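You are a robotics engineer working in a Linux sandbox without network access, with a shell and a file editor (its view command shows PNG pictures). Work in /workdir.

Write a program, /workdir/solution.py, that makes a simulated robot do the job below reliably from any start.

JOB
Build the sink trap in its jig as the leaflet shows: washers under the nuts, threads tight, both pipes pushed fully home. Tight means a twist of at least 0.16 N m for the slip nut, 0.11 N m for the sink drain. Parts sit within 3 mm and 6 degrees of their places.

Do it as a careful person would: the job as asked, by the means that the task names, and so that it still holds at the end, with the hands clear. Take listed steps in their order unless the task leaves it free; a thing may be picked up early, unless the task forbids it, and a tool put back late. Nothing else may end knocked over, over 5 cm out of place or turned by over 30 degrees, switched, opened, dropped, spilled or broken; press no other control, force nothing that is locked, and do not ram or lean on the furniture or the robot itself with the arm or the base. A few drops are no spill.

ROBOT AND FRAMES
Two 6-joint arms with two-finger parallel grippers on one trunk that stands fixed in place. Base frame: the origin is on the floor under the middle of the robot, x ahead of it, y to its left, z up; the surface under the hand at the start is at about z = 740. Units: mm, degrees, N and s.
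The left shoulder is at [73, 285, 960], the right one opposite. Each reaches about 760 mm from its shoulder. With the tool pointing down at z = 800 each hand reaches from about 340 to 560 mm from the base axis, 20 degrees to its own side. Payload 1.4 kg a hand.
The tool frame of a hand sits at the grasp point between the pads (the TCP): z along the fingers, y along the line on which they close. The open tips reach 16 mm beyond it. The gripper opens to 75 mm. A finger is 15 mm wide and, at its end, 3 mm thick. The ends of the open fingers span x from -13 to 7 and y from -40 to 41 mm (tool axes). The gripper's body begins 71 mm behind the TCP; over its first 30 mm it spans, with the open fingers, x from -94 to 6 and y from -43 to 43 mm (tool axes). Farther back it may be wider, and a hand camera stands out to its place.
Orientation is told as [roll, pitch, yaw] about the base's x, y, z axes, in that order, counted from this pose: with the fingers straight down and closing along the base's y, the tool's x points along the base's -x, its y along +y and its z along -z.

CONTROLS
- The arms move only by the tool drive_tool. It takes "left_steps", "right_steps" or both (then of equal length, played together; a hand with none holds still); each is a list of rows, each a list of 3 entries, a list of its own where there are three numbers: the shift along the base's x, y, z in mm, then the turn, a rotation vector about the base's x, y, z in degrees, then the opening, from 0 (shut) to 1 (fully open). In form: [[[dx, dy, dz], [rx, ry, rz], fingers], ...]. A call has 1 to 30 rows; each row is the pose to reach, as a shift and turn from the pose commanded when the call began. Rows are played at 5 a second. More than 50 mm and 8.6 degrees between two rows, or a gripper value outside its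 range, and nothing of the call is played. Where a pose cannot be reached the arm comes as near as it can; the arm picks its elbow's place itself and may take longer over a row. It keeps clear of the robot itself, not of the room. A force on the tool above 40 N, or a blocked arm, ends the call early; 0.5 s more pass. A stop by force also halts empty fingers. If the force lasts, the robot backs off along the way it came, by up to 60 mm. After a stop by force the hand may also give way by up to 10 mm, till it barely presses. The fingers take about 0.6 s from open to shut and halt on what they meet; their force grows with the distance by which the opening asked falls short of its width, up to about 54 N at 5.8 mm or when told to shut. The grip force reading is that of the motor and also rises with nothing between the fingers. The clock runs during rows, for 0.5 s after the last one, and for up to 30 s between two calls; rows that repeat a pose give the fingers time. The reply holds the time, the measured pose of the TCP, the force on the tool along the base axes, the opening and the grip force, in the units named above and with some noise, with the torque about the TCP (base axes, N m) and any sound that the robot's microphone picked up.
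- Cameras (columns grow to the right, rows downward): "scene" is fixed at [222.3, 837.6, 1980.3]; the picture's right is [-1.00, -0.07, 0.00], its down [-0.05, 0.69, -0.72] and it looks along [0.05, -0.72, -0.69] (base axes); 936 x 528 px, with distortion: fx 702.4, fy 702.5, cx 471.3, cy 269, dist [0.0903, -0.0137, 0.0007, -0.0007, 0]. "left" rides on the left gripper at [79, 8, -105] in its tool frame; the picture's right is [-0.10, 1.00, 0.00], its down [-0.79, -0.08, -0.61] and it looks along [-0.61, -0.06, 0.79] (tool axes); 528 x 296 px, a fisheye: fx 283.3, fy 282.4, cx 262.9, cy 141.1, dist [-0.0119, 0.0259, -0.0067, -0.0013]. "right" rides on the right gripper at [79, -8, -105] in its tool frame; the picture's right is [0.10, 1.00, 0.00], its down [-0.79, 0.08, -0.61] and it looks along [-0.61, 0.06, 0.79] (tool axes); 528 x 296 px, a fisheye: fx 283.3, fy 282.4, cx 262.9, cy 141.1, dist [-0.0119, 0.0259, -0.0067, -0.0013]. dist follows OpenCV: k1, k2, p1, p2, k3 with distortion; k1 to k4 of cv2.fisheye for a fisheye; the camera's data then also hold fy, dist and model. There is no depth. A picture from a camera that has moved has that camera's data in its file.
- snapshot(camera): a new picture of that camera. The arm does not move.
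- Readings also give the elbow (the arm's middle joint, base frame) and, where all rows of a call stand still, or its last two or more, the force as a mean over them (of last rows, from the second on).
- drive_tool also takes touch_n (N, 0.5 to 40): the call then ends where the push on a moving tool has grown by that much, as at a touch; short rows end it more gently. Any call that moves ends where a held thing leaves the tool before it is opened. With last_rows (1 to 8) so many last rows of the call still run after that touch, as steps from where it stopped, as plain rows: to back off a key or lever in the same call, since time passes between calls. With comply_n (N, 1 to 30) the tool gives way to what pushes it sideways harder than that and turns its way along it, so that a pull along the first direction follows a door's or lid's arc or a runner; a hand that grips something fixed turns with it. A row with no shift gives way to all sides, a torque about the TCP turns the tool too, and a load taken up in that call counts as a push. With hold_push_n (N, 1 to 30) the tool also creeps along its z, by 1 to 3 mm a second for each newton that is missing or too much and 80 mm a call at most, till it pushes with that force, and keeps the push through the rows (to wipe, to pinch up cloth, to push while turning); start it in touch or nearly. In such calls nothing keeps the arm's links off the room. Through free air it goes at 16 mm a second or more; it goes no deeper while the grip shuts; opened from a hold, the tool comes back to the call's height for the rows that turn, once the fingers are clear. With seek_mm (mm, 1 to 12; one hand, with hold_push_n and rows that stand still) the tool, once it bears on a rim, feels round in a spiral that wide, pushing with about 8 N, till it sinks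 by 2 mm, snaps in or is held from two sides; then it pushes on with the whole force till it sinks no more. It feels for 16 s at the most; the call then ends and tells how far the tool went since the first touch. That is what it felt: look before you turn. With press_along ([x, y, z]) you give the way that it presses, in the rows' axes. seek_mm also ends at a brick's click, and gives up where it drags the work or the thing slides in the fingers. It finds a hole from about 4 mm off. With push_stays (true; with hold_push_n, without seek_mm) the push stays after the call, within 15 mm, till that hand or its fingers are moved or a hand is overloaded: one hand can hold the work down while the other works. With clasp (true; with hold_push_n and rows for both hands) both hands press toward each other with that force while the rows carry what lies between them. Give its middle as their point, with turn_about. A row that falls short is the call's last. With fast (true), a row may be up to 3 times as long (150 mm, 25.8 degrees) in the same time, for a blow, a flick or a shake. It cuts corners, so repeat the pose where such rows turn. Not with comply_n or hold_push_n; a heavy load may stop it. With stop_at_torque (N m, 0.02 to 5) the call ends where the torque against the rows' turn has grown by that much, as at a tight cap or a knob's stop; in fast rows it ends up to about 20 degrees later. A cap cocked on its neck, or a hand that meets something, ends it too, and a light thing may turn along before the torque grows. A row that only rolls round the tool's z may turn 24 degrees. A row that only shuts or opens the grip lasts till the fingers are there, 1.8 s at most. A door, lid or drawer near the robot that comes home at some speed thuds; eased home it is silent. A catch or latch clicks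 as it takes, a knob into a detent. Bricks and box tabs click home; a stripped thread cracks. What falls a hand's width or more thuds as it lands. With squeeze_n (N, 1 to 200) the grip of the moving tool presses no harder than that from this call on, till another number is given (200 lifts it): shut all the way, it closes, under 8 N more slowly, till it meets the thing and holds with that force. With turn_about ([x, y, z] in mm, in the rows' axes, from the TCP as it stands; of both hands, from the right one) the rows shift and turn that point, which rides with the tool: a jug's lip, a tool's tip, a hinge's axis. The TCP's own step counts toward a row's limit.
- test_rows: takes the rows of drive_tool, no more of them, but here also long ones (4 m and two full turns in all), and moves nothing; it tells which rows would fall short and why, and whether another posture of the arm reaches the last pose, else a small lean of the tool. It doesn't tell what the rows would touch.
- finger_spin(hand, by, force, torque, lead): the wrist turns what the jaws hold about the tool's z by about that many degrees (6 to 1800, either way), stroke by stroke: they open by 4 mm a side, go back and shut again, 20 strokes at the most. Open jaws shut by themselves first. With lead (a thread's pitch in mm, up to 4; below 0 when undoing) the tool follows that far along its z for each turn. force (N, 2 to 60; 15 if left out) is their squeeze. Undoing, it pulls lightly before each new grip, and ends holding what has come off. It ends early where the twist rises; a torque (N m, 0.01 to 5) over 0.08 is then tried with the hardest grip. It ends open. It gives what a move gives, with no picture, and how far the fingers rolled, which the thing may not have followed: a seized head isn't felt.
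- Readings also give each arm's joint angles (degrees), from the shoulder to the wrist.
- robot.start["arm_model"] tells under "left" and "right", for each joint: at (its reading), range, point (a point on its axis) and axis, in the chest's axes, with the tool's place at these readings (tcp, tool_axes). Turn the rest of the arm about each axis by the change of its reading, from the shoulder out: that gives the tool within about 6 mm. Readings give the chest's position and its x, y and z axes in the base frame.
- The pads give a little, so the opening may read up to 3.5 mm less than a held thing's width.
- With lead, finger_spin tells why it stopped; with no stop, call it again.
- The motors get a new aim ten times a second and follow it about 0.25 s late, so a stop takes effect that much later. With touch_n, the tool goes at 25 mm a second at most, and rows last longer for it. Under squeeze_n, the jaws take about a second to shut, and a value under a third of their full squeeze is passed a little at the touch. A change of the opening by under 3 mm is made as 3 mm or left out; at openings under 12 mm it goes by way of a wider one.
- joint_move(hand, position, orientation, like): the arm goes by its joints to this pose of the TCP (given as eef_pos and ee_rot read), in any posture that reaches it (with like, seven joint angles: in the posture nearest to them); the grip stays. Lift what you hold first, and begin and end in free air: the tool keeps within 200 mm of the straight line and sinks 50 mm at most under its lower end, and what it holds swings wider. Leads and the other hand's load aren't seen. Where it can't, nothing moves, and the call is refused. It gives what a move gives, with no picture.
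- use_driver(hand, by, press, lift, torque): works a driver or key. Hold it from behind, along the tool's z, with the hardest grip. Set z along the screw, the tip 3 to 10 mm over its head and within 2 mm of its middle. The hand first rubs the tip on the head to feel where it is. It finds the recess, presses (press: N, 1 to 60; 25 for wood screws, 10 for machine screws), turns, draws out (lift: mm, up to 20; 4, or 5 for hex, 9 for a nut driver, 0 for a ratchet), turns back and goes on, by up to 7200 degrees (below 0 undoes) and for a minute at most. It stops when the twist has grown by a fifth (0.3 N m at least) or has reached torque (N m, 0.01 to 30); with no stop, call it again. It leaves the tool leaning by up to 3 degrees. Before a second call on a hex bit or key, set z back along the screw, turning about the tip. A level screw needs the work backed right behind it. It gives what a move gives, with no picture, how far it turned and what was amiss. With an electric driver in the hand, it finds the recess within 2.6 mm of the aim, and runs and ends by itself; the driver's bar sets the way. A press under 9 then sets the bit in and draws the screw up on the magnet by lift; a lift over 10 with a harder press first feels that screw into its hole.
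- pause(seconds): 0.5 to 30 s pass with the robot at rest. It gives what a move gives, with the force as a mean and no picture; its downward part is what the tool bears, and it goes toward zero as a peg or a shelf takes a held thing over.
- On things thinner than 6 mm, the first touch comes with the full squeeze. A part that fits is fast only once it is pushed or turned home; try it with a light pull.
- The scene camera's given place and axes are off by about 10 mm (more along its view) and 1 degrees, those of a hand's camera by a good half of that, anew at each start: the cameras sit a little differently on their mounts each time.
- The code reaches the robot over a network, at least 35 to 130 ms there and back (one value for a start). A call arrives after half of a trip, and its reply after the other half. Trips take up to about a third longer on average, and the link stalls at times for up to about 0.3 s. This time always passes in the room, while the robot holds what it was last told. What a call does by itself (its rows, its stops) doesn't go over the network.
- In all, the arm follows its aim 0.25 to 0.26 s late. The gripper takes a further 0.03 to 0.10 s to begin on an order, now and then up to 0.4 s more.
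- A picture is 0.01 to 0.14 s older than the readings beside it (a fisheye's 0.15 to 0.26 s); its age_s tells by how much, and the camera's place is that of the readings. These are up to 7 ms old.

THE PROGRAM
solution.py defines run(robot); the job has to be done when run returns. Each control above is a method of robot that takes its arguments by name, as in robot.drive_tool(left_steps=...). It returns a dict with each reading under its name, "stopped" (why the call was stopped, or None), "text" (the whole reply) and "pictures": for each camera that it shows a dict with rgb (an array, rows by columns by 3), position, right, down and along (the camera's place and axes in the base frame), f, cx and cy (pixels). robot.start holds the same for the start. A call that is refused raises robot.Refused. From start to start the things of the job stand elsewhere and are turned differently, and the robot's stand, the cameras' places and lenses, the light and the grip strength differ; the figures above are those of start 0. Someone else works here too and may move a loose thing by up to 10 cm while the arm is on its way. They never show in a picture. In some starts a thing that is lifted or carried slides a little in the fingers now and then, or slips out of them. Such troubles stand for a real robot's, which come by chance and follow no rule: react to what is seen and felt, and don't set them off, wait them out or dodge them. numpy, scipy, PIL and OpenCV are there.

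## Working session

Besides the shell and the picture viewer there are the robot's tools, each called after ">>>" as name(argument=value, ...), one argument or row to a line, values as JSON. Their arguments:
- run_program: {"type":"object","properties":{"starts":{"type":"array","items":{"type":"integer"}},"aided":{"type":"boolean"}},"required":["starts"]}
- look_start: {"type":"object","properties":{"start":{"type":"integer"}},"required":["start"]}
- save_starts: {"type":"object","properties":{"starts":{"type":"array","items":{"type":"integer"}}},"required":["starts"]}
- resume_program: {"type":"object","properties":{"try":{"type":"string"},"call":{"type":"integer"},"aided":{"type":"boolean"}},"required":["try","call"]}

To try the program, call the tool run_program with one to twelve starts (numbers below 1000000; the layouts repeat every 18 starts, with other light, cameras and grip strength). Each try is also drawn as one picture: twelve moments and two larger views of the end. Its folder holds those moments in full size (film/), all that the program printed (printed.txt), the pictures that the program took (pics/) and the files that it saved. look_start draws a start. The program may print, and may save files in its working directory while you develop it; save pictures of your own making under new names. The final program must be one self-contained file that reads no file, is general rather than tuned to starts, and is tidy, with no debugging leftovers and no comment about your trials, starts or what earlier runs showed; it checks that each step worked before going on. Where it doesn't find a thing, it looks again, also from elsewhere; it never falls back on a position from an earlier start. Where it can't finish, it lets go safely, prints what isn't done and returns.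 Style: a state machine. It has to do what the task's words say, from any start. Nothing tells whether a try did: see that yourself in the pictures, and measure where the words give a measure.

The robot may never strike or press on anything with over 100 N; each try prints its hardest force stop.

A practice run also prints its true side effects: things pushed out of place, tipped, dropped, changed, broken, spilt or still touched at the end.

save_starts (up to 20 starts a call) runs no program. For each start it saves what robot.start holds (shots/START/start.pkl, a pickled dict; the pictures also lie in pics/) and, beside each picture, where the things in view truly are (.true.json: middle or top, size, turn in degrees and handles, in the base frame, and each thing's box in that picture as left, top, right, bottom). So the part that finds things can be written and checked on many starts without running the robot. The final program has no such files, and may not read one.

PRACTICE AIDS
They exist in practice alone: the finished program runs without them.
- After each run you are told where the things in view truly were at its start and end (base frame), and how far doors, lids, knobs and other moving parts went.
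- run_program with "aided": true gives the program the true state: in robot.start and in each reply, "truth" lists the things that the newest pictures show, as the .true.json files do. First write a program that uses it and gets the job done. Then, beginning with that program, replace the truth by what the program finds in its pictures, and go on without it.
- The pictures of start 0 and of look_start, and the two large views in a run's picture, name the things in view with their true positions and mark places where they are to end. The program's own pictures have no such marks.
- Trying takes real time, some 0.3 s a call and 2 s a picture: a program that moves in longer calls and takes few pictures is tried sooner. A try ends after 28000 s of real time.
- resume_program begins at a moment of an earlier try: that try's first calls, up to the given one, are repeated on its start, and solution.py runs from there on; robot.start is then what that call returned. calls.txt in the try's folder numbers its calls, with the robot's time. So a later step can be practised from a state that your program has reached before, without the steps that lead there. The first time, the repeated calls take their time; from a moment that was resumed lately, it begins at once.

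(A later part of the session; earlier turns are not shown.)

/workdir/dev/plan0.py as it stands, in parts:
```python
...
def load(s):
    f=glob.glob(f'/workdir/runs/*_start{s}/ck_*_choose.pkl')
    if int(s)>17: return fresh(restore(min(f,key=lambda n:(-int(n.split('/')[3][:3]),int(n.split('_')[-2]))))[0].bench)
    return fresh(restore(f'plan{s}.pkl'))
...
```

```bash
cd /workdir/src; cat o_gauge.py p_handle.py
```

```text
# ---------------------------------------------------------------- watching a hand at work

LOOSE = np.array([4.0, 4.0, 1.0, 1.2, 1.2, 3.0])  # doubts about a pose: shift, then turn
DROPPED = np.array([1.5, 1.5, 2.5, 4.0, 4.0, 1.5])
HANDED = np.array([4.0, 4.0, 4.0, 2.0, 2.0, 2.0])
GRIPPED = np.array([1.5, 0.3, 1.5, 0.7, 3.0, 0.7])
SQUASHED = np.array([0.0, 0.5, 0.0, 2.5, 0.0, 2.5])
SLID = np.array([5.0, 0.5, 5.0, 2.0, 10.0, 2.0])


class Gauge:
    """Follows, picture by picture, how a hand and the part in it stand toward a target.

    It corrects the arm's joint angles, the pose of the part in the hand, and those of the target and all it sits on.
    """
    DRIFT = np.array([0.2, 0.25, 0.25, 0.5, 0.5, 0.5])

    def __init__(self, bench, arm, target=None, doubt=None, in_hand=GRIPPED):
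        self.bench, self.arm, self.target = bench, arm, target
        self.doubts = {arm.held: np.maximum(in_hand, arm.held.is_soft * SQUASHED)} if arm.held else {}
        while isinstance(target, Part):
            self.doubts[target] = doubt if target is self.target and doubt is not None else target.play
            target = target.base if target.fitted else None
        self.first_doubt = np.diag(np.concatenate([self.DRIFT, *self.doubts.values()]) ** 2)
        self.doubt, self.support, self.in_view, self.picture = self.first_doubt, {}, {}, None

    def watched(self):
        standing = [self.bench.jig] + [part for part in self.bench.parts if part.fitted]
        return list(dict.fromkeys((standing if self.target in standing else []) + list(self.doubts)))

    def pose_of(self, thing, nudges):
        """A thing's pose once the nudges are made; a held thing's is in the tool's frame."""
        T = nudges.get(thing, IDENTITY)
        if thing is self.arm.held:
            return about(np.array(TIP), T) @ self.arm.hold
        if isinstance(thing, Part) and thing.fitted:
            return self.pose_of(thing.base, nudges) @ thing.local @ about(thing.pivot, T)
        return about(thing.middle, T) @ thing.pose

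    def sees_trap(self):
        """Whether the last picture bore out as much of the trap as it should have shown, or else of the jig."""
        standing = [thing for thing in self.in_view if isinstance(thing, Part) and thing.fitted] or set(self.in_view) & {self.bench.jig}
        return sum(self.in_view[thing] * (self.support[thing] - 0.45) for thing in standing) >= 0

    def look(self, touched=False):
        """Take a picture and learn from it. Returns the share of each thing's outline that it bears out."""
        arm, watched, bend = self.arm, self.watched(), self.bench.parts[0]
        for thing in self.doubts:
            thing.rein_in()
        picture = self.picture = self.bench.look(arm)
        q = arm.true_joints(picture.q, picture.lead)
        screens = in_camera(picture, self.bench.screens(arm, *watched))

        def nudges_of(x):
            return dict(zip(self.doubts, map(nudge, x[6:].reshape(-1, 6))))

        def poses_of(x):
            into, nudges = inv(arm.links.tool(q + x[:6]) @ arm.seat), nudges_of(x)
            return [(inv(arm.seat) if thing is arm.held else into) @ self.pose_of(thing, nudges) for thing in watched]

        def outlines_at(x):
            placed = [(thing.shape, T) for thing, T in zip(watched, poses_of(x))]
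            return [Outline(picture, *one, screens + [other for other in placed if other is not one]) for one in placed]

        def attempt(x, reaches, forgetting):
            prior = np.linalg.inv(self.doubt + forgetting * self.first_doubt)
            x, _ = fit(poses_of, outlines_at(x), prior, reaches, x)
            outlines = outlines_at(x)
            x, information = fit(poses_of, outlines, prior, (2, 2), x)
            return {thing: outline.support(T) for thing, outline, T in zip(watched, outlines, poses_of(x))}, x, information, outlines

        def merit(support, x, information, outlines):
            weights = [np.sqrt(outline.count) * (1.0 if thing in self.doubts else 0.5) + 1e-6 for thing, outline in zip(watched, outlines)]
            return np.average(list(support.values()), weights=weights)

        starts = [np.zeros(len(self.doubt))]
        if touched and bend.done and bend in self.doubts:
            rolls = np.array([-ROLL, 0, ROLL]) - bend.deviation()[4]
            starts += [roll * np.eye(len(self.doubt))[-2] for roll in rolls if abs(roll) > 1.5]
        best = max((attempt(x, (4, 3), 0.6 if touched else 0.06) for x in starts), key=lambda found: merit(*found))
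        for width in (1.0, 4.0, 2.0):
            weak = [thing for thing in (self.target, arm.held) if thing and best[0][thing] < 0.9 * max(self.support.get(thing, 1.0), 0.8)]
            if weak:
                outlines = [outline if thing in weak else None for thing, outline in zip(watched, outlines_at(best[1]))]
                found = attempt(sought(poses_of, outlines, width * self.first_doubt, best[1], self.bench.chance), (3,), width)
                jump = found[1] - best[1]
                if merit(*found) > merit(*best) + 0.03 + 0.004 * jump @ np.linalg.solve(self.first_doubt, jump):
                    best = found
        self.support, x, information, outlines = best
        self.in_view = {thing: outline.count for thing, outline in zip(watched, outlines) if outline.count > 20}
        note('gauge', self, picture, outlines, poses_of(x), x)
        self.doubt, arm.drift = np.linalg.inv(information), arm.drift + x[:6]
        for thing, pose in reversed([(thing, self.pose_of(thing, nudges_of(x))) for thing in self.doubts]):
            if thing is arm.held:
                arm.hold = pose
            else:
                thing.pose = pose
        return self.support


# ---------------------------------------------------------------- taking, handing over and putting down

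class Lost(Trouble):
    def __str__(self):
        return 'the %s is not where it should be' % self.args[0].name


def checked(stopped, doing):
    if stopped:
        raise Trouble('the hand was stopped while %s' % doing)


def find_thread(bench, part):
    """Look at the tailpiece till it is clear which end is threaded, and make that its upper end."""
    pictures, votes = [], 0.0
    for _ in range(5):
        for picture in bench.look_at(part.middle, len(pictures) + 1, pictures):
            pictures.append(picture)
            score, pose = bench.judge(part, part.pose, [picture])
            if score < 0.45:
                raise Lost(part)
            votes += thread_vote(picture, inv(picture.pose) @ pose, in_camera(picture, bench.screens(picture.arm, part)))
            note('log', 'thread', score, votes)
        if len(pictures) > 1 and abs(votes) > 1.5:
            break
    if abs(votes) < 0.8:
        raise Trouble('the thread of the %s cannot be made out' % part.name)
    if votes < 0:
        part.pose = part.pose @ about(part.shape.middle, rot_x(180))


def stand_off(bench, move):
    """Bring a hand, opened as planned, to where it begins to reach for a part."""
    arm = move.arm
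    arm.grip(move.opening)
    bench.go(arm, arm.links.joints(move.backed(move.tool)))


def reach_in(bench, part, move, planned, doubt):
    """From the stand-off, put the open fingers round the part, watching it on the way."""
    arm = move.arm
    gauge = Gauge(bench, arm, part, doubt)
    aim = Aim(PAD, UP, across=1.6 * part.leeway, along=part.leeway, tilt=2.0, spin=2.0)

    def goal():
        return likeness(part, part.pose, planned) @ move.grip

    on_the_way = Aim(PAD, UP if move.from_above else move.tool[:3, 2], across=max(0.2 * (move.opening - move.width), 1.6), along=4.0, tilt=3.0)
    for back in (22.0, 8.0):
        checked(arm.glide(move.backed(goal(), back)), 'reaching for the ' + part.name)
        arm.settle(move.backed(goal(), back), on_the_way)
        if gauge.look()[part] < 0.35:
            raise Lost(part)
    arm.settle(goal(), aim)
    gauge.look()
    left = arm.settle(goal(), aim)
    note('reached', arm, left, difference(arm.tool(), goal()))
    if left > 4:
        raise Trouble('the fingers did not get round the ' + part.name)


def close_on(part, move):
    """Shut the fingers on the part and note how it lies in them."""
    arm = move.arm
    hold = inv(arm.tool()) @ part.pose
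    arm.grip(0.0, part.squeeze)
    note('closed', arm, move.width)
    if not max(move.width - 7, 1.5) < arm.opening < move.width + 4:
        raise Trouble('the fingers did not close on the ' + part.name)
    slip = as_nudge(likeness(part, hold, inv(move.grip)) @ move.grip) * [1, 0, 1, 0, 1, 0]
    arm.held, arm.hold, arm.width = part, nudge(slip) @ inv(move.grip), move.width


def is_empty(arm):
    return arm.opening < max(arm.width - 9, 1.5)


def sees_hold(bench, arm):
    """Whether the part is still in the hand; if it has slid there, this finds out how."""
    hold, best = arm.hold, (0.4, arm.hold)
    for doubt in () if is_empty(arm) else (GRIPPED, SLID, SLID, 2 * SLID):
        arm.hold = hold
        support = Gauge(bench, arm, in_hand=doubt).look()[arm.held]
        if support > best[0] + 0.05:
            best = support, arm.hold
        if support > 0.66:
            break
    support, arm.hold = best
    return support > 0.45


def check_hold(bench, arm):
    if not sees_hold(bench, arm):
        raise Trouble('the %s has slipped' % arm.held.name)


def let_go(arm, opening):
    """Open the hand and draw it back."""
    part = arm.held
    arm.grip(opening)
    arm.held = None
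    checked(arm.glide(drawn_back(arm.tool())), 'leaving the ' + part.name)


def come_to(bench, part, move):
    """Bring the fingers to a loose part, making sure on the way of where it lies."""
    arm, planned = move.arm, part.pose
    bench.park(arm.other)
    stand_off(bench, move)
    picture = bench.look(arm)
    score, pose = bench.judge(part, part.pose, [picture])
    note('spotted', part, score, pose, picture)
    if score > 0.45:
        part.pose = pose
    elif score < 0.15 or part.colour != CHROME or Gauge(bench, arm, part, LOOSE).look()[part] < 0.62:
        raise Lost(part)
    reach_in(bench, part, move, planned, LOOSE)


def pick(bench, part, move):
    come_to(bench, part, move)
    close_on(part, move)
    checked(move.arm.glide(shift(LIFT * UP) @ move.arm.tool()), 'lifting the ' + part.name)
    check_hold(bench, move.arm)


def drag(bench, part, move):
    arm = move.arm
    come_to(bench, part, move)
    checked(arm.glide(shift(move.way) @ arm.tool(), pace=5), 'drawing the ' + part.name)
    part.pose = shift(0.9 * move.way) @ part.pose
    checked(arm.glide(shift(LIFT * UP - 0.1 * move.way) @ arm.tool()), 'leaving the ' + part.name)
    score, pose = bench.judge(part, part.pose, [bench.look(arm)])
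    note('log', 'dragged', score, (pose - part.pose)[:3, 3])
    if score < 0.45:
        raise Lost(part)
    part.pose = bench.grounded(part, pose)


def hand_over(bench, part, move):
    taker, giver = move.arm, move.arm.other
    bench.park(taker)
    bench.go(giver, giver.links.joints(move.tool))
    check_hold(bench, giver)
    part.pose = planned = giver.tool() @ giver.hold
    stand_off(bench, move._replace(tool=planned @ move.grip))
    Gauge(bench, taker, part, HANDED).look()
    reach_in(bench, part, move, planned, HANDED)
    close_on(part, move)
    let_go(giver, min(giver.width + 20, FULL_OPENING))
    check_hold(bench, taker)
    bench.park(giver)


def put(bench, part, move):
    arm, rest = move.arm, move.tool @ inv(move.grip)
    bench.park(arm.other)
    bench.go(arm, arm.links.joints(shift(LIFT * UP) @ move.tool))
    check_hold(bench, arm)
    goal = likeness(part, rest, arm.tool() @ arm.hold) @ inv(arm.hold)
    checked(arm.glide(shift(4 * UP) @ goal), 'putting down the ' + part.name)
    arm.settle(shift(4 * UP) @ goal, Aim(PAD, across=3))
    checked(arm.glide(shift(-1.5 * UP) @ goal, pace=4), 'putting down the ' + part.name)
    part.pose = rest
    let_go(arm, move.opening)


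def retreat(bench, arm):
    """Get a hand out of a tight spot: upward if it holds something, else opened and backward."""
    if arm.held is None and arm.fingers == 0 and arm.opening > 3:
        arm.grip(arm.opening + 13)
    if gaps(arm_balls(arm, arm.joints(), tool_balls(arm)), bench.obstacles(arm) + [CLUTTER] * (arm.held is None)) < 15:
        goals = [shift(way * UP) @ arm.tool() if arm.held else drawn_back(arm.tool(), way) for way in (40.0, 25.0, 10.0)]
        for goal in [goal for goal in goals if joint_margin(arm.links.joints(goal)) > 0][:1]:
            arm.glide(goal)


def set_down(bench, arm):
    """Lay what the hand holds on a free spot of the table, however it lies in the fingers."""
    part, balls, options = arm.held, tool_balls(arm, min(arm.opening + 16, FULL_OPENING)), []
    for spot in bench.free_spots(part, True):
        turns = outward(heading(spot - arm.links.base), bench.chance.uniform(-10, 50, 200), bench.chance.uniform(-115, 115, 200))
        low = np.min(moved_balls(turns, balls) @ [0, 0, 1, -1.0], -1)
        middles = apply(turns, [apply(arm.hold, part.shape.middle)])[:, 0]
        tools = shift(np.column_stack([spot[:2] - middles[:, :2], TABLE_Z + 8 - low])) @ turns
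        costs = middles[:, 2] - low + sum(0.1 * posture_cost(arm.links.joints(shift(up * UP) @ tools)) for up in (0, 60))
        costs[gaps(arm_balls(arm, arm.links.joints(tools), balls), bench.obstacles(arm, as_parked=True)) < 7] = np.inf
        options.append((costs.min(), tools[np.argmin(costs)]))
    cost, tool = min(options, key=lambda option: option[0], default=(np.inf, None))
    if np.isinf(cost):
        raise Trouble('there is nowhere to put the %s down' % part.name)
    bench.park(arm.other)
    bench.go(arm, arm.links.joints(shift(60 * UP) @ tool))
    arm.glide(tool, pace=6)
    part.lose(apply(arm.tool() @ arm.hold, part.shape.middle))
    let_go(arm, arm.opening + 16)
```

```bash
cd /workdir/src; cat q_mate.py
```

```text
# ---------------------------------------------------------------- fitting a part

NEAR_THREAD = -11.5
PROBES = ((0, 0), (0, 0), (1, 0), (-1, 0), (0, 0.7), (0, -0.7), (1.8, 0), (-1.8, 0), (1, 0.7), (-1, -0.7), (1, -0.7), (-1, 0.7))


def wrist_lever(arm, q):
    """How far, horizontally, the fingertips are from the wrist."""
    frames = arm.links.frames(q)
    return np.linalg.norm((frames[-1] - frames[3])[..., :2, 3], axis=-1)


class Mating:
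    """A hand that brings the part in it to its place. Depths count along the way in, and are zero at home."""

    def __init__(self, bench, part, move):
        self.bench, self.part, self.move, self.arm = bench, part, move, move.arm
        self.like = move.tool @ inv(move.grip)
        self.gauge, self.near = Gauge(bench, self.arm, part.base), False
        self.aside, self.slant = np.zeros(3), IDENTITY

    def home(self):
        return likeness(self.part, self.part.goal(), self.like)

    def way(self):
        return self.home()[:3, :3] @ self.part.way

    def pose(self):
        return self.arm.tool() @ self.arm.hold

    def mouth(self):
        return apply(self.pose(), self.part.mouth)

    def offset(self):
        """The part's depth, how far it is off to the side, and its tilt."""
        off, way = self.mouth() - apply(self.home(), self.part.mouth) - self.aside, self.way()
        return off @ way, norm(np.cross(off, way)), angle_between(self.pose()[:3, :3] @ self.part.way, way)

    def tool_at(self, depth):
        """The tool's pose with the part at a depth, set aside and slanted as is wanted at present."""
        home = self.home()
        return shift(depth * self.way() + self.aside) @ about(apply(home, self.part.mouth), self.slant) @ home @ inv(self.arm.hold)

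    def aim(self, across, along):
        part = self.part
        return Aim(apply(self.arm.hold, part.mouth), self.way(), across, along, tilt=1.5, spin=8.0 if part.is_round else 1.5)

    def hover(self, depth, across, along):
        return self.arm.settle(self.tool_at(depth), self.aim(across, along))

    def advance(self, depth, force=0.0, step=2.5, across=0.5, along=0.7, patience=2):
        """Work the part in by taps till it is at a depth or goes no farther. Returns the depth reached."""
        arm, aim, idle = self.arm, self.aim(across, along), 0
        deepest = here = self.offset()[0]
        while here < depth - 0.5 and idle < patience:
            miss, point = aim.miss(arm.tool(), self.tool_at(min(depth + along, here + step)))
            stopped = arm.tap(arm.best_change(miss, point, aim.weights), arm.load_for(point, force * self.way()), free=False)
            checked(stopped, 'fitting the ' + self.part.name)
            here = self.offset()[0]
            idle, deepest = 0 if here > deepest + 0.4 else idle + 1, max(deepest, here)
            note('mate', self, 'advance %.0f' % force)
        return here

    def look(self, touched=False):
        support = self.gauge.look(touched)
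        note('mate', self, 'look')
        if is_empty(self.arm) or support[self.part] < 0.3:
            raise Trouble('the %s has slipped' % self.part.name)

    def bring(self):
        bench, arm = self.bench, self.arm
        bench.park(arm.other)
        bench.go(arm, arm.links.joints(self.tool_at(-self.part.run)))
        self.near, arm.heard, arm.other.heard = True, '', ''
        for again in (False, True, True):
            self.look(again)
            if self.gauge.sees_trap():
                return
        raise Trouble('the %s is not to be seen' % self.part.base.name)

    def misses_seal(self):
        """Whether the seal that belongs under the part has gone."""
        seal = self.part.seal
        return self.gauge.in_view.get(seal, 0) > 40 and self.gauge.support[seal] < 0.15

    def line_up(self, across, short=3.0):
        """Bring the part to just short of where it goes in."""
        if self.offset()[0] < -self.part.entry - short - 6:
            self.hover(-self.part.entry - short - 4, 1.2, 2.5)
            self.look()
        for _ in range(3):
            self.hover(-self.part.entry - short, across, 1.8)
            self.look()
            if self.offset()[1] < 1.4 * across:
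                break

    def enter(self, across, least, askew=90.0):
        """Get the part `least` mm into its opening. Whenever the rim stops it or turns it askew, try a little to one side."""
        inside, outward = least - self.part.entry, self.across_view()
        for attempt, (ahead, beside) in enumerate(PROBES):
            self.aside = ahead * outward + beside * np.cross(self.way(), outward)
            self.line_up(across)
            for along in (2.0, 1.0):
                self.advance(inside + 1.5, step=4.0, across=across, along=along)
                self.look(True)
                depth, off, tilt = self.offset()
                if depth > inside and tilt < askew + 0.25 * attempt:
                    return
                if depth > inside or off > 1.6 * across:
                    break
        raise Trouble('the %s does not go in' % self.part.name)

    def across_view(self):
        """The direction across the way in that leads away from the camera; along it the camera judges worst."""
        ray = self.mouth() - (self.arm.tool() @ self.arm.seat)[:3, 3]
        return unit(ray - ray @ self.way() * self.way())

    def pose_for(self, aside, lead, depth):
        """Set the part aside and slant it, so that the edge toward `lead` goes ahead by as many degrees as that is long."""
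        self.aside, self.slant = aside, turn(np.cross(lead, self.way()))
        return self.tool_at(depth)

    def wriggle(self, steps, push):
        """Shake the part through poses, given as for pose_for, of which the last is a straight one."""
        goals, forces = [self.pose_for(*step) for step in steps], [push * self.way()] * len(steps)
        checked(self.arm.shake(goals, self.mouth(), forces), 'fitting the ' + self.part.name)
        self.look(True)

    def hook_on(self, push):
        """Get a ring over the end of a pipe, which leaves it less play than the camera can make out.

        It comes slanted and set aside, so that its leading edge passes outside the pipe. Then it is drawn back till
        that edge lies against the pipe, and righted.
        """
        arm, entry, sides = self.arm, self.part.entry, np.outer((1, -1), self.across_view())
        Q = arm.links.joints(np.array([self.pose_for(2.5 * side, 12 * side, -entry - 4) for side in sides]))
        room = gaps(arm_balls(arm, Q, hand_balls(arm.side, arm.opening)), self.bench.obstacles(arm))
        side = sides[np.argmin(posture_cost(Q, -90) + 10 * np.maximum(8 - room, 0) - 20 * sides[:, 2])]
        note('log', 'hook', side @ sides[0], side, room, joint_margin(Q))
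        self.pose_for(2.5 * side, 12 * side, -entry)
        self.line_up(0.8, 7.0)
        self.advance(0.5 - entry, step=3.0, across=0.8, along=1.0)
        steps = ((2.5, 12, 1), (1, 12, 3), (-1, 11, 4), (-2.5, 8, 5), (-2, 4, 7), (-1, 0, 9), (0, 0, 11))
        self.wriggle([(aside * side, slant * side, depth - entry) for aside, slant, depth in steps], push)

    def rock_on(self, depth, push, slants):
        """Till a ring has come to a depth, rock it round and round, so that it slips off the rim that it may sit on."""
        for slant in slants:
            here, ahead = self.offset()[0], self.across_view()
            if here < depth:
                note('log', 'rock', slant)
                sides = [0 * ahead] + [apply(turn(angle * self.way()), ahead) for angle in range(0, 360, 72)] + [0 * ahead]
                self.wriggle([(-0.3 * slant * side, slant * side, here + 4) for side in sides], push)
        return self.offset()[0] > depth

    def slide(self, depth):
        """Move a ring along the pipe that it is on, without drawing it toward the pipe's middle."""
        off = self.mouth() - apply(self.home(), self.part.mouth)
        self.aside = off - off @ self.way() * self.way()
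        self.advance(depth, across=0.8, patience=3)
        self.look(True)

    def work_in(self):
        """Get a pipe through nut and washer, which leave it less play than the camera can make out.

        It is set down leaning outward, so that one edge dips into the nut, and is then rubbed outward till that edge
        meets the wall of the hole. Under its push the bend rolls outward to its stop, and stays there.
        Where the pipe sticks, it is rubbed and rocked to and fro, in both directions by turns.
        """
        arm, bend, side = self.arm, self.part.base, np.sign(self.part.place[0, 3])
        outward, sideways = side * bend.goal()[:3, 0], side * bend.goal()[:3, 1]
        self.aside, self.slant = -2.5 * outward, turn((ROLL + 5 - side * bend.deviation()[4]) * sideways)
        self.line_up(1.0, 6.0)
        self.advance(3 - self.part.entry, step=4.0, across=1.0, along=1.5)
        self.look(True)
        self.aside, depth, idle = np.zeros(3), self.offset()[0], 0
        while depth < -5 and idle < 6:
            lean = np.interp(depth, (-32, -26, -20), (5, 2.5, -1.5)) * sideways
            rolled = about(apply(bend.pose, bend.pivot), turn((ROLL - side * bend.deviation()[4]) * sideways))
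            rubs = np.outer((0, 2, 4, 4, 0), (depth < -21) * outward)
            if idle:
                rubs = np.outer((-2, -4, -1, 2, 4, 1, 0), outward if idle % 2 else sideways)
            goals = []
            for rub in rubs:
                self.slant = turn(lean + 0.6 * (idle > 0) * np.cross(UP, rub))
                goals.append(rolled @ self.tool_at(depth + 8))
            checked(arm.shake(goals, self.mouth(), rubs + (3 + idle) * self.way()), 'fitting the ' + self.part.name)
            note('log', 'shaken', idle)
            self.look(True)
            depth, idle = self.offset()[0], 0 if self.offset()[0] > depth + 2 else idle + 1
        self.slant = IDENTITY

    def confirm(self, depth):
        self.look(True)
        if self.offset()[0] < depth:
            raise Trouble('the %s sticks on its way in' % self.part.name)

    def back_out(self):
        """Draw the part away again, unless it may have caught its thread and would take the trap along."""
        if not self.near or self.arm.held is not self.part:
            return
        if self.part.how == SCREWED_ON and self.offset()[0] > NEAR_THREAD and self.offset()[1] < 5:
            self.keep_hold()
        else:
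            self.arm.glide(shift(min(-self.part.run - self.offset()[0], 0) * self.way()) @ self.arm.tool(), pace=6)

    def keep_hold(self):
        """Count the part as standing in the trap, with the hand still on it."""
        self.arm.relax()
        self.part.mark(True, spun(shift(self.offset()[0] * self.way()) @ self.home(), self.pose()))
        self.arm.held = None

    def release(self):
        """Let go, and watch where the part comes to rest."""
        arm, part = self.arm, self.part
        arm.relax()
        part.mark(True, self.pose())
        arm.grip(self.move.opening)
        arm.held = None
        gauge = Gauge(self.bench, arm, part, DROPPED)
        for distance in (15.0, BACK_OFF - 15.0):
            checked(arm.glide(drawn_back(arm.tool(), distance)), 'leaving the ' + part.name)
            support = gauge.look()[part]
        note('released', self, support)


class Grasp:
    """A hand at a part that is already in the trap. Spins are degrees about the part's axis, counted from `grip`."""
    PLAY = 13.0
    FIRM, TIGHT = 0.24, 0.36  # N m, as read with the friction of the joints

    def __init__(self, bench, part, arm, grip, width, stroke=0.0):
        self.bench, self.part, self.arm, self.grip, self.width, self.stroke = bench, part, arm, grip, width, stroke
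        self.bend, self.gauge = bench.parts[0], Gauge(bench, arm, part)

    @classmethod
    def best(cls, bench, part, strokes=(0,), closing=(0, 0, 0)):
        """The grasp with which a hand can most easily bear down on the part, and turn it by one of the strokes.

        If a direction is given, the fingers are to close along that.
        """
        options, pads = [], apply(part.grips, [PAD])[:, 0]
        for arm in bench.arms:
            obstacles = bench.obstacles(arm, part, as_parked=True)
            tools = part.pose @ part.spins @ part.grips[:, None]
            Q = arm.links.joints(tools)
            costs = posture_cost(Q, 8) + 0.02 * travel(arm.q, Q) + 0.15 * wrist_lever(arm, Q) + bench.distaste(arm, Q)
            costs += 4 * np.maximum(6 - joint_margin(arm.links.joints(drawn_back(tools))), 0)
            costs += (part.grip_costs + 2 * np.hypot(pads[:, 0], pads[:, 1]))[:, None]
            costs += 300 * np.linalg.norm(np.cross(tools[..., :3, 1], closing), axis=-1)
            for g in np.flatnonzero(np.isfinite(costs).any(1)):
                reached = np.isfinite(costs[g])
                room = gaps(arm_balls(arm, Q[g, reached], hand_balls(arm.side, part.widths[g] + cls.PLAY)), obstacles)
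                costs[g, reached] += np.where(room > 2.0, 4 * np.maximum(7 - room, 0), np.inf)
            for stroke in strokes:
                worst = np.max([np.roll(costs, k, 1) for k in range(stroke // 10 + 1)], 0) + 3000 / max(stroke, 10)
                g, s = np.unravel_index(np.argmin(worst), worst.shape)
                options.append((worst[g, s], arm, part.spins[s] @ part.grips[g], part.widths[g], stroke))
        cost, *grasp = min(options, key=lambda option: option[0])
        note('log', 'grasp', cost, grasp[0].name, angle_between((part.pose @ grasp[1])[:3, 2], -UP), *grasp[2:])
        if np.isinf(cost):
            raise Trouble('there is no room to take hold of the ' + part.name)
        return cls(bench, part, *grasp)

    def tool_at(self, spin=0.0):
        return self.part.pose @ rot_z(spin) @ self.grip

    def swing_to(self, spin, force=None):
        checked(self.arm.glide(self.tool_at(spin), 16.0, inv(self.grip)[:3, 3], force), 'turning the ' + self.part.name)

    def come(self):
        """Bring the open hand round the part: straight, if it is close by and nothing is in the way."""
        bench, arm = self.bench, self.arm
        for hand in bench.arms:
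            if self.part.distance(apply(hand.tool(), [PAD]))[0] < 35:
                hand.grip(min(hand.opening + self.PLAY, FULL_OPENING))
                way = arm.links.joints(np.array([blend(hand.tool(), self.tool_at(), share) for share in np.linspace(0.2, 1, 8)]))
                balls = arm_balls(arm, way, hand_balls(arm.side, self.width + self.PLAY))
                if hand is arm and joint_margin(way).min() > 2 and gaps(balls, bench.obstacles(arm)).min() > 1.0:
                    return
                checked(hand.glide(drawn_back(hand.tool())), 'leaving the ' + self.part.name)
        bench.park(arm.other)
        stand_off(bench, Move('hold', arm, self.tool_at(), opening=self.width + self.PLAY))
        self.gauge.look(True)
        checked(arm.glide(drawn_back(self.tool_at(), 20)), 'reaching for the ' + self.part.name)
        arm.settle(drawn_back(self.tool_at(), 20), Aim(PAD, arm.tool()[:3, 2], across=2.5, along=4.0, tilt=3.0))
        self.gauge.look()

    def take_hold(self, squeeze):
        arm = self.arm
        arm.grip(self.width + self.PLAY)
        self.swing_to(0.0)
        if self.gauge.look(True)[self.part] < 0.3 and self.part in self.gauge.in_view:
            raise Trouble('the %s is not to be seen between the fingers' % self.part.name)
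        arm.settle(self.tool_at(), Aim(PAD, across=2.5, along=2.0, tilt=3.0, spin=10.0 if self.part.is_round else 2.0), tries=5)
        arm.grip(0.0, squeeze)
        if not max(self.width - 7, 1.5) < arm.opening < self.width + 4:
            raise Trouble('the fingers did not close on the ' + self.part.name)

    def turn(self, stroke, squeeze, push):
        """Make one stroke down the thread. Returns the twist that it took."""
        self.take_hold(squeeze)
        for spin in np.linspace(0, -stroke, (stroke + 49) // 50 + 1)[1:]:
            self.swing_to(spin, -push * UP)
            twist = self.arm.torque[2]
            note('log', 'stroke', spin, 'depth', self.part.misfit()[0], 'twist', self.arm.torque[2], 'w', self.arm.opening)
            if twist > self.FIRM:
                break
        self.arm.relax()
        return twist

    def screw_down(self):
        """Turn the part, with a squeeze under which the fingers slip on a tight one. Returns whether it has got tight."""
        twists = self.part.twists
        for turned in range(0, 1700 + 4 * self.stroke, self.stroke):
            firm = [twist for twist in twists[-4:] if twist > self.FIRM]
            if len(firm) == 4 or (len(firm) > 1 and max(firm) > self.TIGHT):
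                return True
            if firm:
                twists.append(self.turn(20, 17.0 * 1.3 ** (len(firm) - 1), 0.0))
            else:
                twists.append(self.turn(self.stroke, 17.0, 2.5 * (turned < 500 or self.part.misfit()[0] < -4)))
        return False

    def watch_roll(self):
        """The bend rolls in the jig when the hand moves what is fixed to it; work out how far it has."""
        centre, axis = apply(self.bend.pose, self.bend.pivot), self.bench.jig.pose[:3, 1]
        levers = [apply(tool, PAD) - centre for tool in (self.tool_at(), self.arm.tool())]
        self.bend.pose = about(centre, swing(*(levers if self.part.is_round else np.cross(levers, axis)))) @ self.bend.pose
        self.look()

    def look(self):
        """Look at the part while the fingers are shut on it."""
        self.gauge.look(True)
        self.grip = inv(self.part.pose) @ self.arm.tool()

    def align(self):
        """Turn the part about its axis till it points the right way."""
        arm, part = self.arm, self.part
        for _ in range(5):
            spin = as_nudge(inv(part.place) @ part.local)[5]
            note('log', 'spin', spin)
            if abs(spin) < 0.8:
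                break
            arm.settle(self.tool_at(-spin), Aim(inv(self.grip)[:3, 3], across=1.0, along=2.0, tilt=2.0, spin=0.6), tries=4)
            part.pose = spun(part.pose, arm.tool() @ inv(self.grip))
            self.watch_roll()

    def push(self):
        """Push the part down ever harder, the hardest pushes only briefly. Returns whether it has snapped home."""
        arm, part = self.arm, self.part
        for force in np.arange(4.0, 41.0, 4.0):
            snapped = any('snap' in hand.heard for hand in self.bench.arms)
            command = arm.pressing(apply(part.pose, 15 * UP), -force * part.pose[:3, 2])
            if arm.can_keep(command):
                arm.play(np.linspace(arm.command, command, 4)[1:])
            elif not snapped:
                arm.play([command, command, arm.command], rest=0)
            note('log', 'push', force, arm.can_keep(command), arm.force.round(0), arm.torque, part.misfit()[0], difference(self.tool_at(), arm.tool()).round(1))
            if snapped:
                break
            if force in (8.0, 16.0):
                self.watch_roll()
        arm.relax(rows=5)
        if any('snap' in hand.heard for hand in self.bench.arms):
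            part.make_fast()
        self.watch_roll()
        return part.fast

    def straighten(self):
        """Stand the trap upright in the jig."""
        arm, bend = self.arm, self.bend
        for _ in range(4):
            righting = np.cross(UP, self.bench.jig.pose[:3, :2] @ self.bench.righting())
            note('log', 'roll', righting @ self.bench.jig.pose[:3, :2])
            if norm(righting if self.part.is_round else righting @ self.bench.jig.pose[:3, 1]) < 0.6:
                break
            goal = about(apply(bend.pose, bend.pivot), turn(righting)) @ arm.tool()
            arm.settle(goal, Aim(PAD, across=0.8, along=1.0, tilt=2.0), tries=5)
            self.watch_roll()

    def shove(self, lean):
        """Tip the trap with one open finger, toward a direction by as many degrees as that is long.

        The wrist would give way first, so the push is raised whenever a tap gets the hand hardly any farther.
        """
        arm, way, centre = self.arm, unit(lean), apply(self.bend.pose, self.bend.pivot)
        self.swing_to(0.0)
        self.gauge.look()
        tipping = about(centre, turn(np.cross(UP, lean)))
        goal = shift((arm.opening - self.width) / 2 * way) @ tipping @ self.tool_at()
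        aim, force, before = Aim(PAD, way, across=2.0, along=0.6), 0.0, np.inf
        while force < 3.0:
            miss, point = aim.miss(arm.tool(), goal)
            left = miss[:3] @ way
            note('log', 'shove', left, force, miss.round(1))
            if left < 0.5:
                break
            force, before = force + 0.25 * (before - left < 0.3 * min(left, 4.0)), min(before, left)
            miss[:3] -= max(left - 4.0, 0) * way
            checked(arm.tap(arm.best_change(miss, point, aim.weights), arm.load_for(point, force * way), free=False), 'righting the trap')
        arm.relax()
        self.bend.pose = tipping @ self.bend.pose
        checked(arm.glide(shift(-5 * way) @ arm.tool()), 'leaving the ' + self.part.name)

    def slide(self, distance):
        """Move the part along its way in."""
        arm, part = self.arm, self.part
        way, before = part.pose[:3, :3] @ part.way, apply(arm.tool(), PAD)
        arm.settle(shift(distance * way) @ arm.tool(), Aim(PAD, way, across=1.0, along=0.4, tilt=2.0))
        part.pose = shift((apply(arm.tool(), PAD) - before) @ way * way) @ part.pose
        note('log', 'slid', distance, (apply(arm.tool(), PAD) - before) @ way)

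    def take_out(self):
        """Count the part as being in the hand again, and draw it out of the trap."""
        arm, part = self.arm, self.part
        away = -(part.run + part.misfit()[0]) * part.goal()[:3, :3] @ part.way
        part.mark(False, part.pose)
        arm.held, arm.hold, arm.width = part, inv(arm.tool()) @ part.pose, self.width
        checked(arm.glide(shift(away) @ arm.tool(), pace=6), 'taking out the ' + part.name)

    def let_go(self):
        self.arm.grip(self.width + self.PLAY)
        checked(self.arm.glide(drawn_back(self.arm.tool())), 'leaving the ' + self.part.name)
        self.gauge.look(True)


def take_grasp(bench, part, squeeze):
    grasp = Grasp.best(bench, part)
    grasp.come()
    grasp.take_hold(squeeze)
    grasp.look()
    return grasp


def watch(bench, part, doubt):
    """Look at a fitted part from two sides. Returns whether it was to be seen."""
    if not part.could_be_there():
        part.local = likeness(part, part.place, part.local)
    eyes, seen, local = [], 0, part.local
    for _ in range(4):
        arm = bench.aim_at(part.middle, eyes, max(170.0, 2.7 * part.shape.radius))
        if arm is not None:
            eyes.append((arm.tool() @ arm.seat)[:3, 3])
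            if Gauge(bench, arm, part, doubt * 0.6 ** seen).look()[part] > 0.45 and part.could_be_there():
                seen, local = seen + 1, part.local
            note('watched', part, seen)
            part.local = local
        if seen == 2:
            break
    return seen > 0


def watch_flange(bench, flange):
    """Find where on its pipe the flange hangs, from views square to the pipe. Returns whether it was to be seen."""
    pipe, depths = flange.base, np.arange(-36, 40, 0.4)
    places, eyes, matches = flange.place @ shift([-FLANGE_PLAY, 0, 0] + np.outer(depths, flange.way)), [], []
    flange.local = places[np.argmin(np.abs(depths - flange.misfit()[0]))]
    for _ in range(5):
        arm = bench.aim_at(apply(flange.goal(), flange.shape.middle), eyes, square_to=flange.goal()[:3, 2])
        if arm is None:
            continue
        eyes.append((arm.tool() @ arm.seat)[:3, 3])
        gauge = Gauge(bench, arm, flange, DROPPED)
        if gauge.look(True)[pipe] < 0.45:
            continue
        seen = inv(arm.tool() @ arm.seat) @ pipe.pose
        outlines = [Outline(gauge.picture, FLANGE, seen @ place, [(WALL_ARM, seen)]) for place in places]
        if np.median([outline.count for outline in outlines]) > 40:
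            matches.append([outline.match_at(seen @ place, np.zeros((1, 2)))[0] * (outline.count > 20) for outline, place in zip(outlines, places)])
            match = np.mean(matches, 0)
            best = np.argmax(match)
            flange.local = places[best]
            note('log', 'flange', depths[np.argmax(matches[-1])], depths[best], match[best], match[np.abs(depths - depths[best]) > 3].max())
            note('watched', flange, len(matches))
            if len(matches) > 1 and match[best] > max(0.45, match[np.abs(depths - depths[best]) > 3].max() + 0.1):
                return True
    if matches:
        flange.local = places[best]
    return bool(matches) and match[best] > 0.45
```

```bash
cd /workdir/src; cat r_job.py
```

```text
# ---------------------------------------------------------------- the job, as a state machine

class Job:
    """Each state is a method that returns the next state. Trouble in any of them leads to `recover`."""
    PATIENCE = 9

    def __init__(self, robot):
        self.bench = Bench(robot)
        self.part = self.mating = self.move = self.trouble = None
        self.aside, self.thread_known, self.inspections, self.flange_shifts = False, False, 0, 0
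        self.troubles, self.in_the_way = collections.Counter(), []

    def run(self, state):
        while state:
            note('state', self, state)
            try:
                state = state()
            except Trouble as trouble:
                note('log', 'TROUBLE', trouble)
                self.trouble = trouble
                self.troubles[self.part] += 1
                state = self.recover if self.troubles[self.part] < self.PATIENCE else self.give_up

    # -- finding things

    def survey(self):
        """Find the jig, and by it how the arms and their cameras truly stand."""
        bench = self.bench
        for arm in sorted(bench.arms, key=lambda arm: abs(arm.tool()[1, 3])):
            arm.jump(PARKED)
        bench.pictures += bench.sweep(Arm.look, offset=-7.0 * (self.troubles[None] % 3))
        bench.find_jig()
        for arm in bench.arms:
            bench.study_jig(arm)
        bench.recalibrate()
        for picture in bench.pictures:
            bench.label(picture)
        return self.take_stock

    def take_stock(self):
        bench = self.bench
        bench.take_stock(bench.calibrated_pictures())
        bench.pictures = []
        if bench.missing():
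            bench.take_stock(bench.sweep(bench.look, offset=-10.0))
        note('stock', bench)
        return self.foresee

    def foresee(self):
        """Note the parts that have to be moved aside before the trap is built."""
        bench = self.bench
        self.in_the_way = [part for part in bench.loose_parts()[::-1] if bench.is_on_site(part) or will_be_barred(bench, part)]
        note('log', 'IN THE WAY', [part.name for part in self.in_the_way])
        return self.choose

    def search(self):
        """Look for the part where it was last seen, and all over the table."""
        bench, part = self.bench, self.part
        pictures = [] if part.last_seen is None else bench.look_at(part.last_seen, 3, near=250.0)
        bench.take_stock(pictures + bench.sweep(bench.look, offset=bench.chance.uniform(-15, 5)))
        note('stock', bench)
        self.thread_known &= part.shape is not TAILPIECE
        if part.pose is not None:
            return self.plan
        if part is bench.due():
            part.mark(True, part.goal())
        raise Trouble('the %s was not found' % part.name)

    def look_for_thread(self):
        find_thread(self.bench, self.part)
        self.thread_known = True
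        return self.plan

    # -- getting a part to the trap

    def choose(self):
        """Turn to the next part of the leaflet, or to one that lies in its way."""
        bench = self.bench
        due = bench.due()
        if due is None:
            return self.inspect
        first = [part for part in [arm.held for arm in bench.arms] + self.in_the_way if part not in (None, due) and not part.fitted]
        self.part, self.aside, bench.shunned = (first + [due])[0], bool(first), []
        return self.examine if self.part.fitted else self.plan

    def plan(self):
        bench, part = self.bench, self.part
        if part.pose is None:
            return self.search
        if part.shape is TAILPIECE and not (self.thread_known or self.aside or bench.holder(part)):
            return self.look_for_thread
        moves = find_route(bench, part, self.aside)
        note('plan', part, moves)
        if not moves:
            return self.make_room
        self.move = (moves[0].is_strained() and find_drag(bench, part)) or moves[0]
        return self.bring if self.move.kind == 'place' else self.handle

    def make_room(self):
        """There is no way to handle the part. Move a neighbour away if that would help, or else draw the part out."""
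        bench, part = self.bench, self.part
        if bench.holder(part):
            set_down(bench, bench.holder(part))
            raise Trouble('the %s was held awkwardly' % part.name)
        for other in bench.neighbours(part):
            if self.troubles[other] < 3 and find_route(bench, other, True) and find_route(bench, part, self.aside, [other]):
                self.part, self.aside = other, True
                return self.plan
        self.move = find_drag(bench, part)
        if self.move:
            return self.handle
        if self.aside:
            return self.leave_be
        raise Lost(part)

    def leave_be(self):
        self.in_the_way = [part for part in self.in_the_way if part is not self.part]
        return self.choose

    def handle(self):
        {'pick': pick, 'drag': drag, 'pass': hand_over, 'put': put}[self.move.kind](self.bench, self.part, self.move)
        return self.leave_be if self.aside and self.move.kind == 'put' else self.plan

    def bring(self):
        self.mating = Mating(self.bench, self.part, self.move)
        self.mating.bring()
        if self.mating.misses_seal():
            self.part.seal.done = False
            raise Trouble('the %s has gone from under the %s' % (self.part.seal.name, self.part.name))
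        return {CRADLED: self.cradle, DROPPED_IN: self.drop_in, SCREWED_ON: self.set_on_thread, PUSHED_IN: self.insert,
                SLID_ON: self.slide_on}[self.part.how]

    # -- fitting it

    def cradle(self):
        mating = self.mating
        mating.line_up(1.0)
        for depth in (-30, -5):
            checked(mating.arm.glide(mating.tool_at(depth)), 'lowering the ' + self.part.name)
        for force in (0, 6):
            mating.advance(3, force, across=1.0)
        mating.confirm(-4)
        mating.release()
        return self.examine

    def drop_in(self):
        mating = self.mating
        mating.enter(0.5, min(0.73 * self.part.entry, 5), askew=4.0)
        mating.advance(0.5, 0.5)
        mating.release()
        return self.examine

    def set_on_thread(self):
        mating = self.mating
        if self.part.shape is NUT:
            mating.enter(0.5, self.part.entry + NEAR_THREAD - 0.5)
        else:
            mating.hook_on(2.0)
        mating.rock_on(-8.3, 3.0, (5, 7))
        for force in (0, 4):
            mating.advance(0, force)
        mating.confirm(NEAR_THREAD)
        mating.keep_hold()
        return self.tighten

    def tighten(self):
        bench, part = self.bench, self.part
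        grasp = Grasp.best(bench, part, strokes=(30, 50, 70, 90, 120, 150))
        grasp.come()
        if grasp.screw_down():
            part.make_fast()
        grasp.let_go()
        if part.fast:
            return self.examine
        if max(part.twists) < Grasp.FIRM and part.misfit()[0] < -8:
            return self.take_out
        raise Trouble('the %s does not get tight' % part.name)

    def insert(self):
        mating = self.mating
        mating.work_in()
        mating.confirm(-12)
        mating.keep_hold()
        return self.push_home

    def push_home(self):
        grasp = take_grasp(self.bench, self.part, 200.0)
        if not self.part.is_round:
            grasp.align()
        if not grasp.push():
            raise Trouble('the %s does not go home' % self.part.name)
        grasp.straighten()
        grasp.let_go()
        return self.examine

    def slide_on(self):
        mating = self.mating
        mating.hook_on(0.5)
        if not mating.rock_on(4 - self.part.entry, 0.5, (7, 10)):
            raise Trouble('the %s does not go on' % self.part.name)
        for depth in (-15, 0):
            mating.slide(depth)
        mating.confirm(-18)
        if mating.gauge.support[self.part.base] < 0.35:
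            raise Trouble('the %s is not to be seen' % self.part.base.name)
        mating.release()
        return self.examine

    # -- checking it and setting it right

    def examine(self):
        """Look at the fitted part, and decide what it still needs."""
        part = self.part
        self.mating = None
        if not (part.fast or (watch_flange(self.bench, part) if part.how == SLID_ON else watch(self.bench, part, DROPPED))):
            part.lose(part.middle)
            raise Trouble('the %s is not in the trap' % part.name)
        note('examined', part)
        if part.how == SLID_ON and self.is_flange_off():
            return self.shift_flange
        if part.how == SCREWED_ON and not part.fast:
            return self.tighten
        if part.how == PUSHED_IN and not part.fast:
            return self.push_home
        if part.how in (CRADLED, DROPPED_IN) and not part.sits_right():
            return self.take_out
        part.done = True
        return self.choose

    def is_flange_off(self):
        return abs(self.part.misfit()[0]) > min(1.3 + 0.2 * self.flange_shifts, 2.3)

    def shift_flange(self):
        along = self.part.misfit()[0]
        self.flange_shifts += 1
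        if self.flange_shifts > self.PATIENCE:
            raise Trouble('the %s does not stay in its place' % self.part.name)
        grasp = take_grasp(self.bench, self.part, 10.0)
        grasp.slide(-along - 0.5 * np.sign(along))
        grasp.let_go()
        return self.examine

    def take_out(self):
        take_grasp(self.bench, self.part, self.part.squeeze).take_out()
        raise Trouble('the %s did not sit right' % self.part.name)

    def inspect(self):
        """Look at the whole trap: its wall arm may have swung, it may have come to lean, and the flange may have slid."""
        bench = self.bench
        bend, wall_arm, flange = map(bench.part, (BEND, WALL_ARM, FLANGE))
        self.inspections += 1
        self.part = bend
        for part in (wall_arm, bend):
            watch(bench, part, part.play)
            note('examined', part)
        if self.inspections < 10 and abs(wall_arm.deviation()[5]) > 1.2 + 0.3 * self.inspections:
            return self.swing_back
        if self.inspections < 10 and np.abs(bench.righting()).max() > 0.42 + 0.06 * self.inspections:
            return self.stand_upright
        self.part = flange
        if not watch_flange(bench, flange):
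            raise Trouble('the %s is not to be seen' % flange.name)
        note('examined', flange)
        return self.shift_flange if self.is_flange_off() else self.finish

    def swing_back(self):
        grasp = take_grasp(self.bench, self.bench.part(WALL_ARM), 40.0)
        grasp.align()
        grasp.let_go()
        return self.inspect

    def stand_upright(self):
        """Tip the trap along or across the jig, whichever way it leans more."""
        bench, righting = self.bench, self.bench.righting()
        k = np.argmax(np.abs(righting))
        note('log', 'lean', righting)
        grasp = Grasp.best(bench, bench.part(DRAIN), closing=bench.jig.pose[:3, k])
        grasp.come()
        grasp.shove(righting[k] * bench.jig.pose[:3, k])
        grasp.let_go()
        return self.inspect

    # -- when things go wrong, and the end

    def recover(self):
        """Get the hands clear and see what they still hold."""
        bench, part = self.bench, self.part
        for arm in bench.arms:
            if travel(arm.joints(), PARKED) > 60:
                bench.shunned.append((arm, arm.joints()))
                arm.relax()
            if arm.held and is_empty(arm):
                arm.held = part.lose(apply(arm.tool(), PAD))
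        if self.mating:
            self.mating, mating = None, self.mating
            mating.back_out()
        for arm in sorted(bench.arms, key=lambda arm: arm.held is not None):
            retreat(bench, arm)
        for arm in bench.arms:
            if arm.held and not sees_hold(bench, arm):
                set_down(bench, arm)
        if part is None:
            return self.take_stock if bench.jig.pose is not None else self.survey
        if isinstance(self.trouble, Lost) and part.pose is not None and not bench.holder(part):
            part.lose(part.middle)
        if part is not bench.due() and not self.aside:
            return self.choose
        if bench.holder(part) and self.troubles[part] % 3 == 2:  # put it down, to begin again with a fresh grip
            self.aside = True
        return self.examine if part.fitted else self.plan

    def give_up(self):
        for arm in self.bench.arms:
            for step in (arm.relax, lambda: retreat(self.bench, arm), lambda: arm.held and set_down(self.bench, arm)):
                with contextlib.suppress(Trouble):
                    step()
        print('Gave up: %s.' % self.trouble)
        return self.finish

    def finish(self):
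        for arm in self.bench.arms:
            with contextlib.suppress(Trouble):
                self.bench.park(arm)
        left = [part.name for part in self.bench.parts if not part.done]
        print('Not done: %s.' % ', '.join(left) if left else 'The trap is built.')


def run(robot):
    job = Job(robot)
    job.run(job.survey)
```

```bash
cd /workdir; for d in runs/*; do n=$(find $d -type f | wc -l); [ $n -gt 0 ] && echo -n "$(basename $d):$n "; done; echo; cd dev; (time python t_mock.py 9) 2>&1 | tail -18; python plan0.py 17; python - <<'E'
import json,glob
for s in (17,11):
    seen={}
    for f in glob.glob(f'/workdir/shots/{s}/pics/*true.json'):
        d=json.load(open(f))
        for t in (d if isinstance(d,list) else d.get('things',d)):
            seen[(t['name'],tuple(round(x) for x in t.get('centre',t.get('middle',[0]))))]=t.get('yaw')
    print(s,sorted(seen.items()))
E
```

```text
002_start1:1 003_start4:4 004_start9:4 005_start9:4 006_start4:5 007_start4:5 008_start4:4 008_start5:4 010_start0:5 011_start0:5 011_start1:5 011_start2:5 011_start3:5 011_start4:5 011_start5:5 011_start6:5 011_start7:5 011_start8:5 012_start10:5 012_start11:5 012_start12:5 012_start13:5 012_start14:5 012_start15:5 012_start16:5 012_start17:5 012_start9:5 013_start0:5 013_start11:5 014_start11:4 014_start15:4 014_start17:4 014_start2:4 014_start7:4 014_start9:4 015_start11:4 016_start11:4 017_start7:4 018_start2:24 018_start7:24 019_start2:4 020_start2:5 021_start2:6 022_start2:6 023_start2:29 024_start2:6 025_start2:17 026_start2:20 027_start2:6 028_start2:7 028_start3:7 028_start4:7 028_start7:7 029_start2:54 029_start3:55 029_start7:55 030_start3:52 031_start3:43 032_start3:8 033_start3:98 034_start3:7 035_start3:6 036_start3:6 037_start3:7 038_start10:49 038_start2:51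 038_start3:49 038_start4:49 038_start6:49 038_start7:49 039_start3:87 040_start3:4 041_start3:38 042_start3:44 043_start3:25 044_start3:59 045_start3:24 046_start3:8 047_start3:41 048_start3:43 049_start3:4 050_start3:68 051_start3:20 052_start3:78 053_start3:21 054_start3:12 055_start3:4 056_start3:72 057_start3:22 058_start3:156 059_start18:296 059_start19:423 059_start20:565 059_start21:748 059_start22:283 059_start23:552 059_start24:297 059_start25:733 059_start26:380 060_start21:3 061_start23:3 062_start23:124 
570 shove 15.21 0.0 [ -0.1 -15.2   0.3   2.7   0.3   0. ]
571 shove 9.48 0.0 [-0.6 -9.5  1.9  2.8 -0.1  0.6]
572 shove 3.55 0.0 [-0.5 -3.6 -1.3  2.8 -0.1  1.3]
573 shove -1.89 0.0 [-0.4  1.9 -0.7  3.  -0.4  1.7]
583 shove 10.55 0.0 [10.5  0.9  0.8  0.1  1.4  0. ]
584 shove 6.66 0.0 [ 6.7 -0.5 -0.8 -0.3  0.9  1.4]
585 shove 2.12 0.0 [ 2.1  0.4 -0.1 -0.1  1.3  2.3]
586 shove -0.01 0.0 [-0.   0.4 -0.1 -0.   1.7  2.5]
The trap is built.
9 sim 1063 cpu 40 565
[2.75 1.5 ] -> [0.  1.5]
[-0.45  1.5 ] -> [-0.45  0.  ]

real	0m41.499s
user	0m41.298s
sys	0m0.210s
17
  in the way [] 1.8s jig [ 365. -413.  770.]
  trap bend   3.2s [ 553. -356.  761.] pick r z116 t12 j3=82 o22 | put r z117 t12 j3=133 o22 | pick l z80 t18 j3=91 o22 | pass>r z97 | place r z97 t0 j3=105 o14
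  slip washer 0.2s [ 198. -594.  759.] pick r z14 t0 j3=106 o22 | place r z14 t0 j3=87 o22
  slip washer 0.0s [ 252. -547.  769.] pick r z14 t0 j3=109 o22 | place r z14 t0 j3=101 o22
  slip nut    0.4s [650.  13. 750.] pick l z15 t44 j3=50 o22 | put l z15 t45 j3=122 o22 | pick r z15 t0 j3=109 o22 | place r z15 t0 j3=89 o22
  slip nut    0.1s [ 698. -232.  750.] pick r z15 t44 j3=58 o22 | place r z15 t45 j3=141 o22
  tailpiece   1.0s [ 378. -600.  756.] pick r z54 t37 j3=83 o22 | place r z55 t52 j3=114 o22
  wall arm    3.0s [ 140. -846.  756.] pick r z75 t29 j3=76 o22 | put r z75 t30 j3=131 o22 | pick l z75 t30 j3=88 o22 | pass>r z51 | place r z51 t0 j3=107 o22
  wall flange 4.2s [ 664. -134.  748.] pick r z14 t45 j3=66 o17 | put r z14 t45 j3=138 o17 | pick l z13 t15 j3=85 o17 | pass>r z3 | place r z3 t48 j3=112 o17
  gasket      0.1s [ 146. -642.  767.] pick r z17 t29 j3=134 o22 | place r z17 t30 j3=115 o22
  sink drain  0.0s [461. -11. 760.] pick r z38 t22 j3=83 o17 | place r z38 t22 j3=103 o17
  strainer    0.1s [  81. -530.  757.] pick r z31 t15 j3=146 o22 | place r z31 t15 j3=88 o22
17 [(('chrome tailpiece', (394, -599, 756)), -37.0), (('drain strainer', (98, -529, 757)), 170.0), (('peg board', (234, -624, 757)), -138.0), (('sink drain', (474, -12, 759)), -29.0), (('slip nut', (669, 9, 750)), 152.0), (('slip nut', (711, -230, 750)), 153.0), (('slip washer', (215, -594, 767)), -138.0), (('slip washer', (267, -548, 767)), -138.0), (('tailpiece gasket', (163, -641, 767)), -138.0), (('trap bend', (573, -357, 760)), -98.0), (('wall arm', (165, -841, 756)), -61.0), (('wall flange', (677, -135, 748)), -152.0)]
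11 [(('chrome tailpiece', (482, -127, 768)), -39.0), (('drain strainer', (448, -424, 771)), -55.0), (('peg board', (404, -379, 757)), -91.0), (('sink drain', (541, 382, 759)), 150.0), (('slip nut', (347, 16, 750)), -165.0), (('slip nut', (710, 82, 750)), 173.0), (('slip washer', (369, -373, 767)), -91.0), (('slip washer', (371, -303, 767)), -91.0), (('tailpiece gasket', (368, -443, 767)), -91.0), (('trap bend', (531, 85, 760)), -101.0), (('wall arm', (504, -594, 756)), 13.0), (('wall flange', (409, 251, 748)), -153.0)]
```

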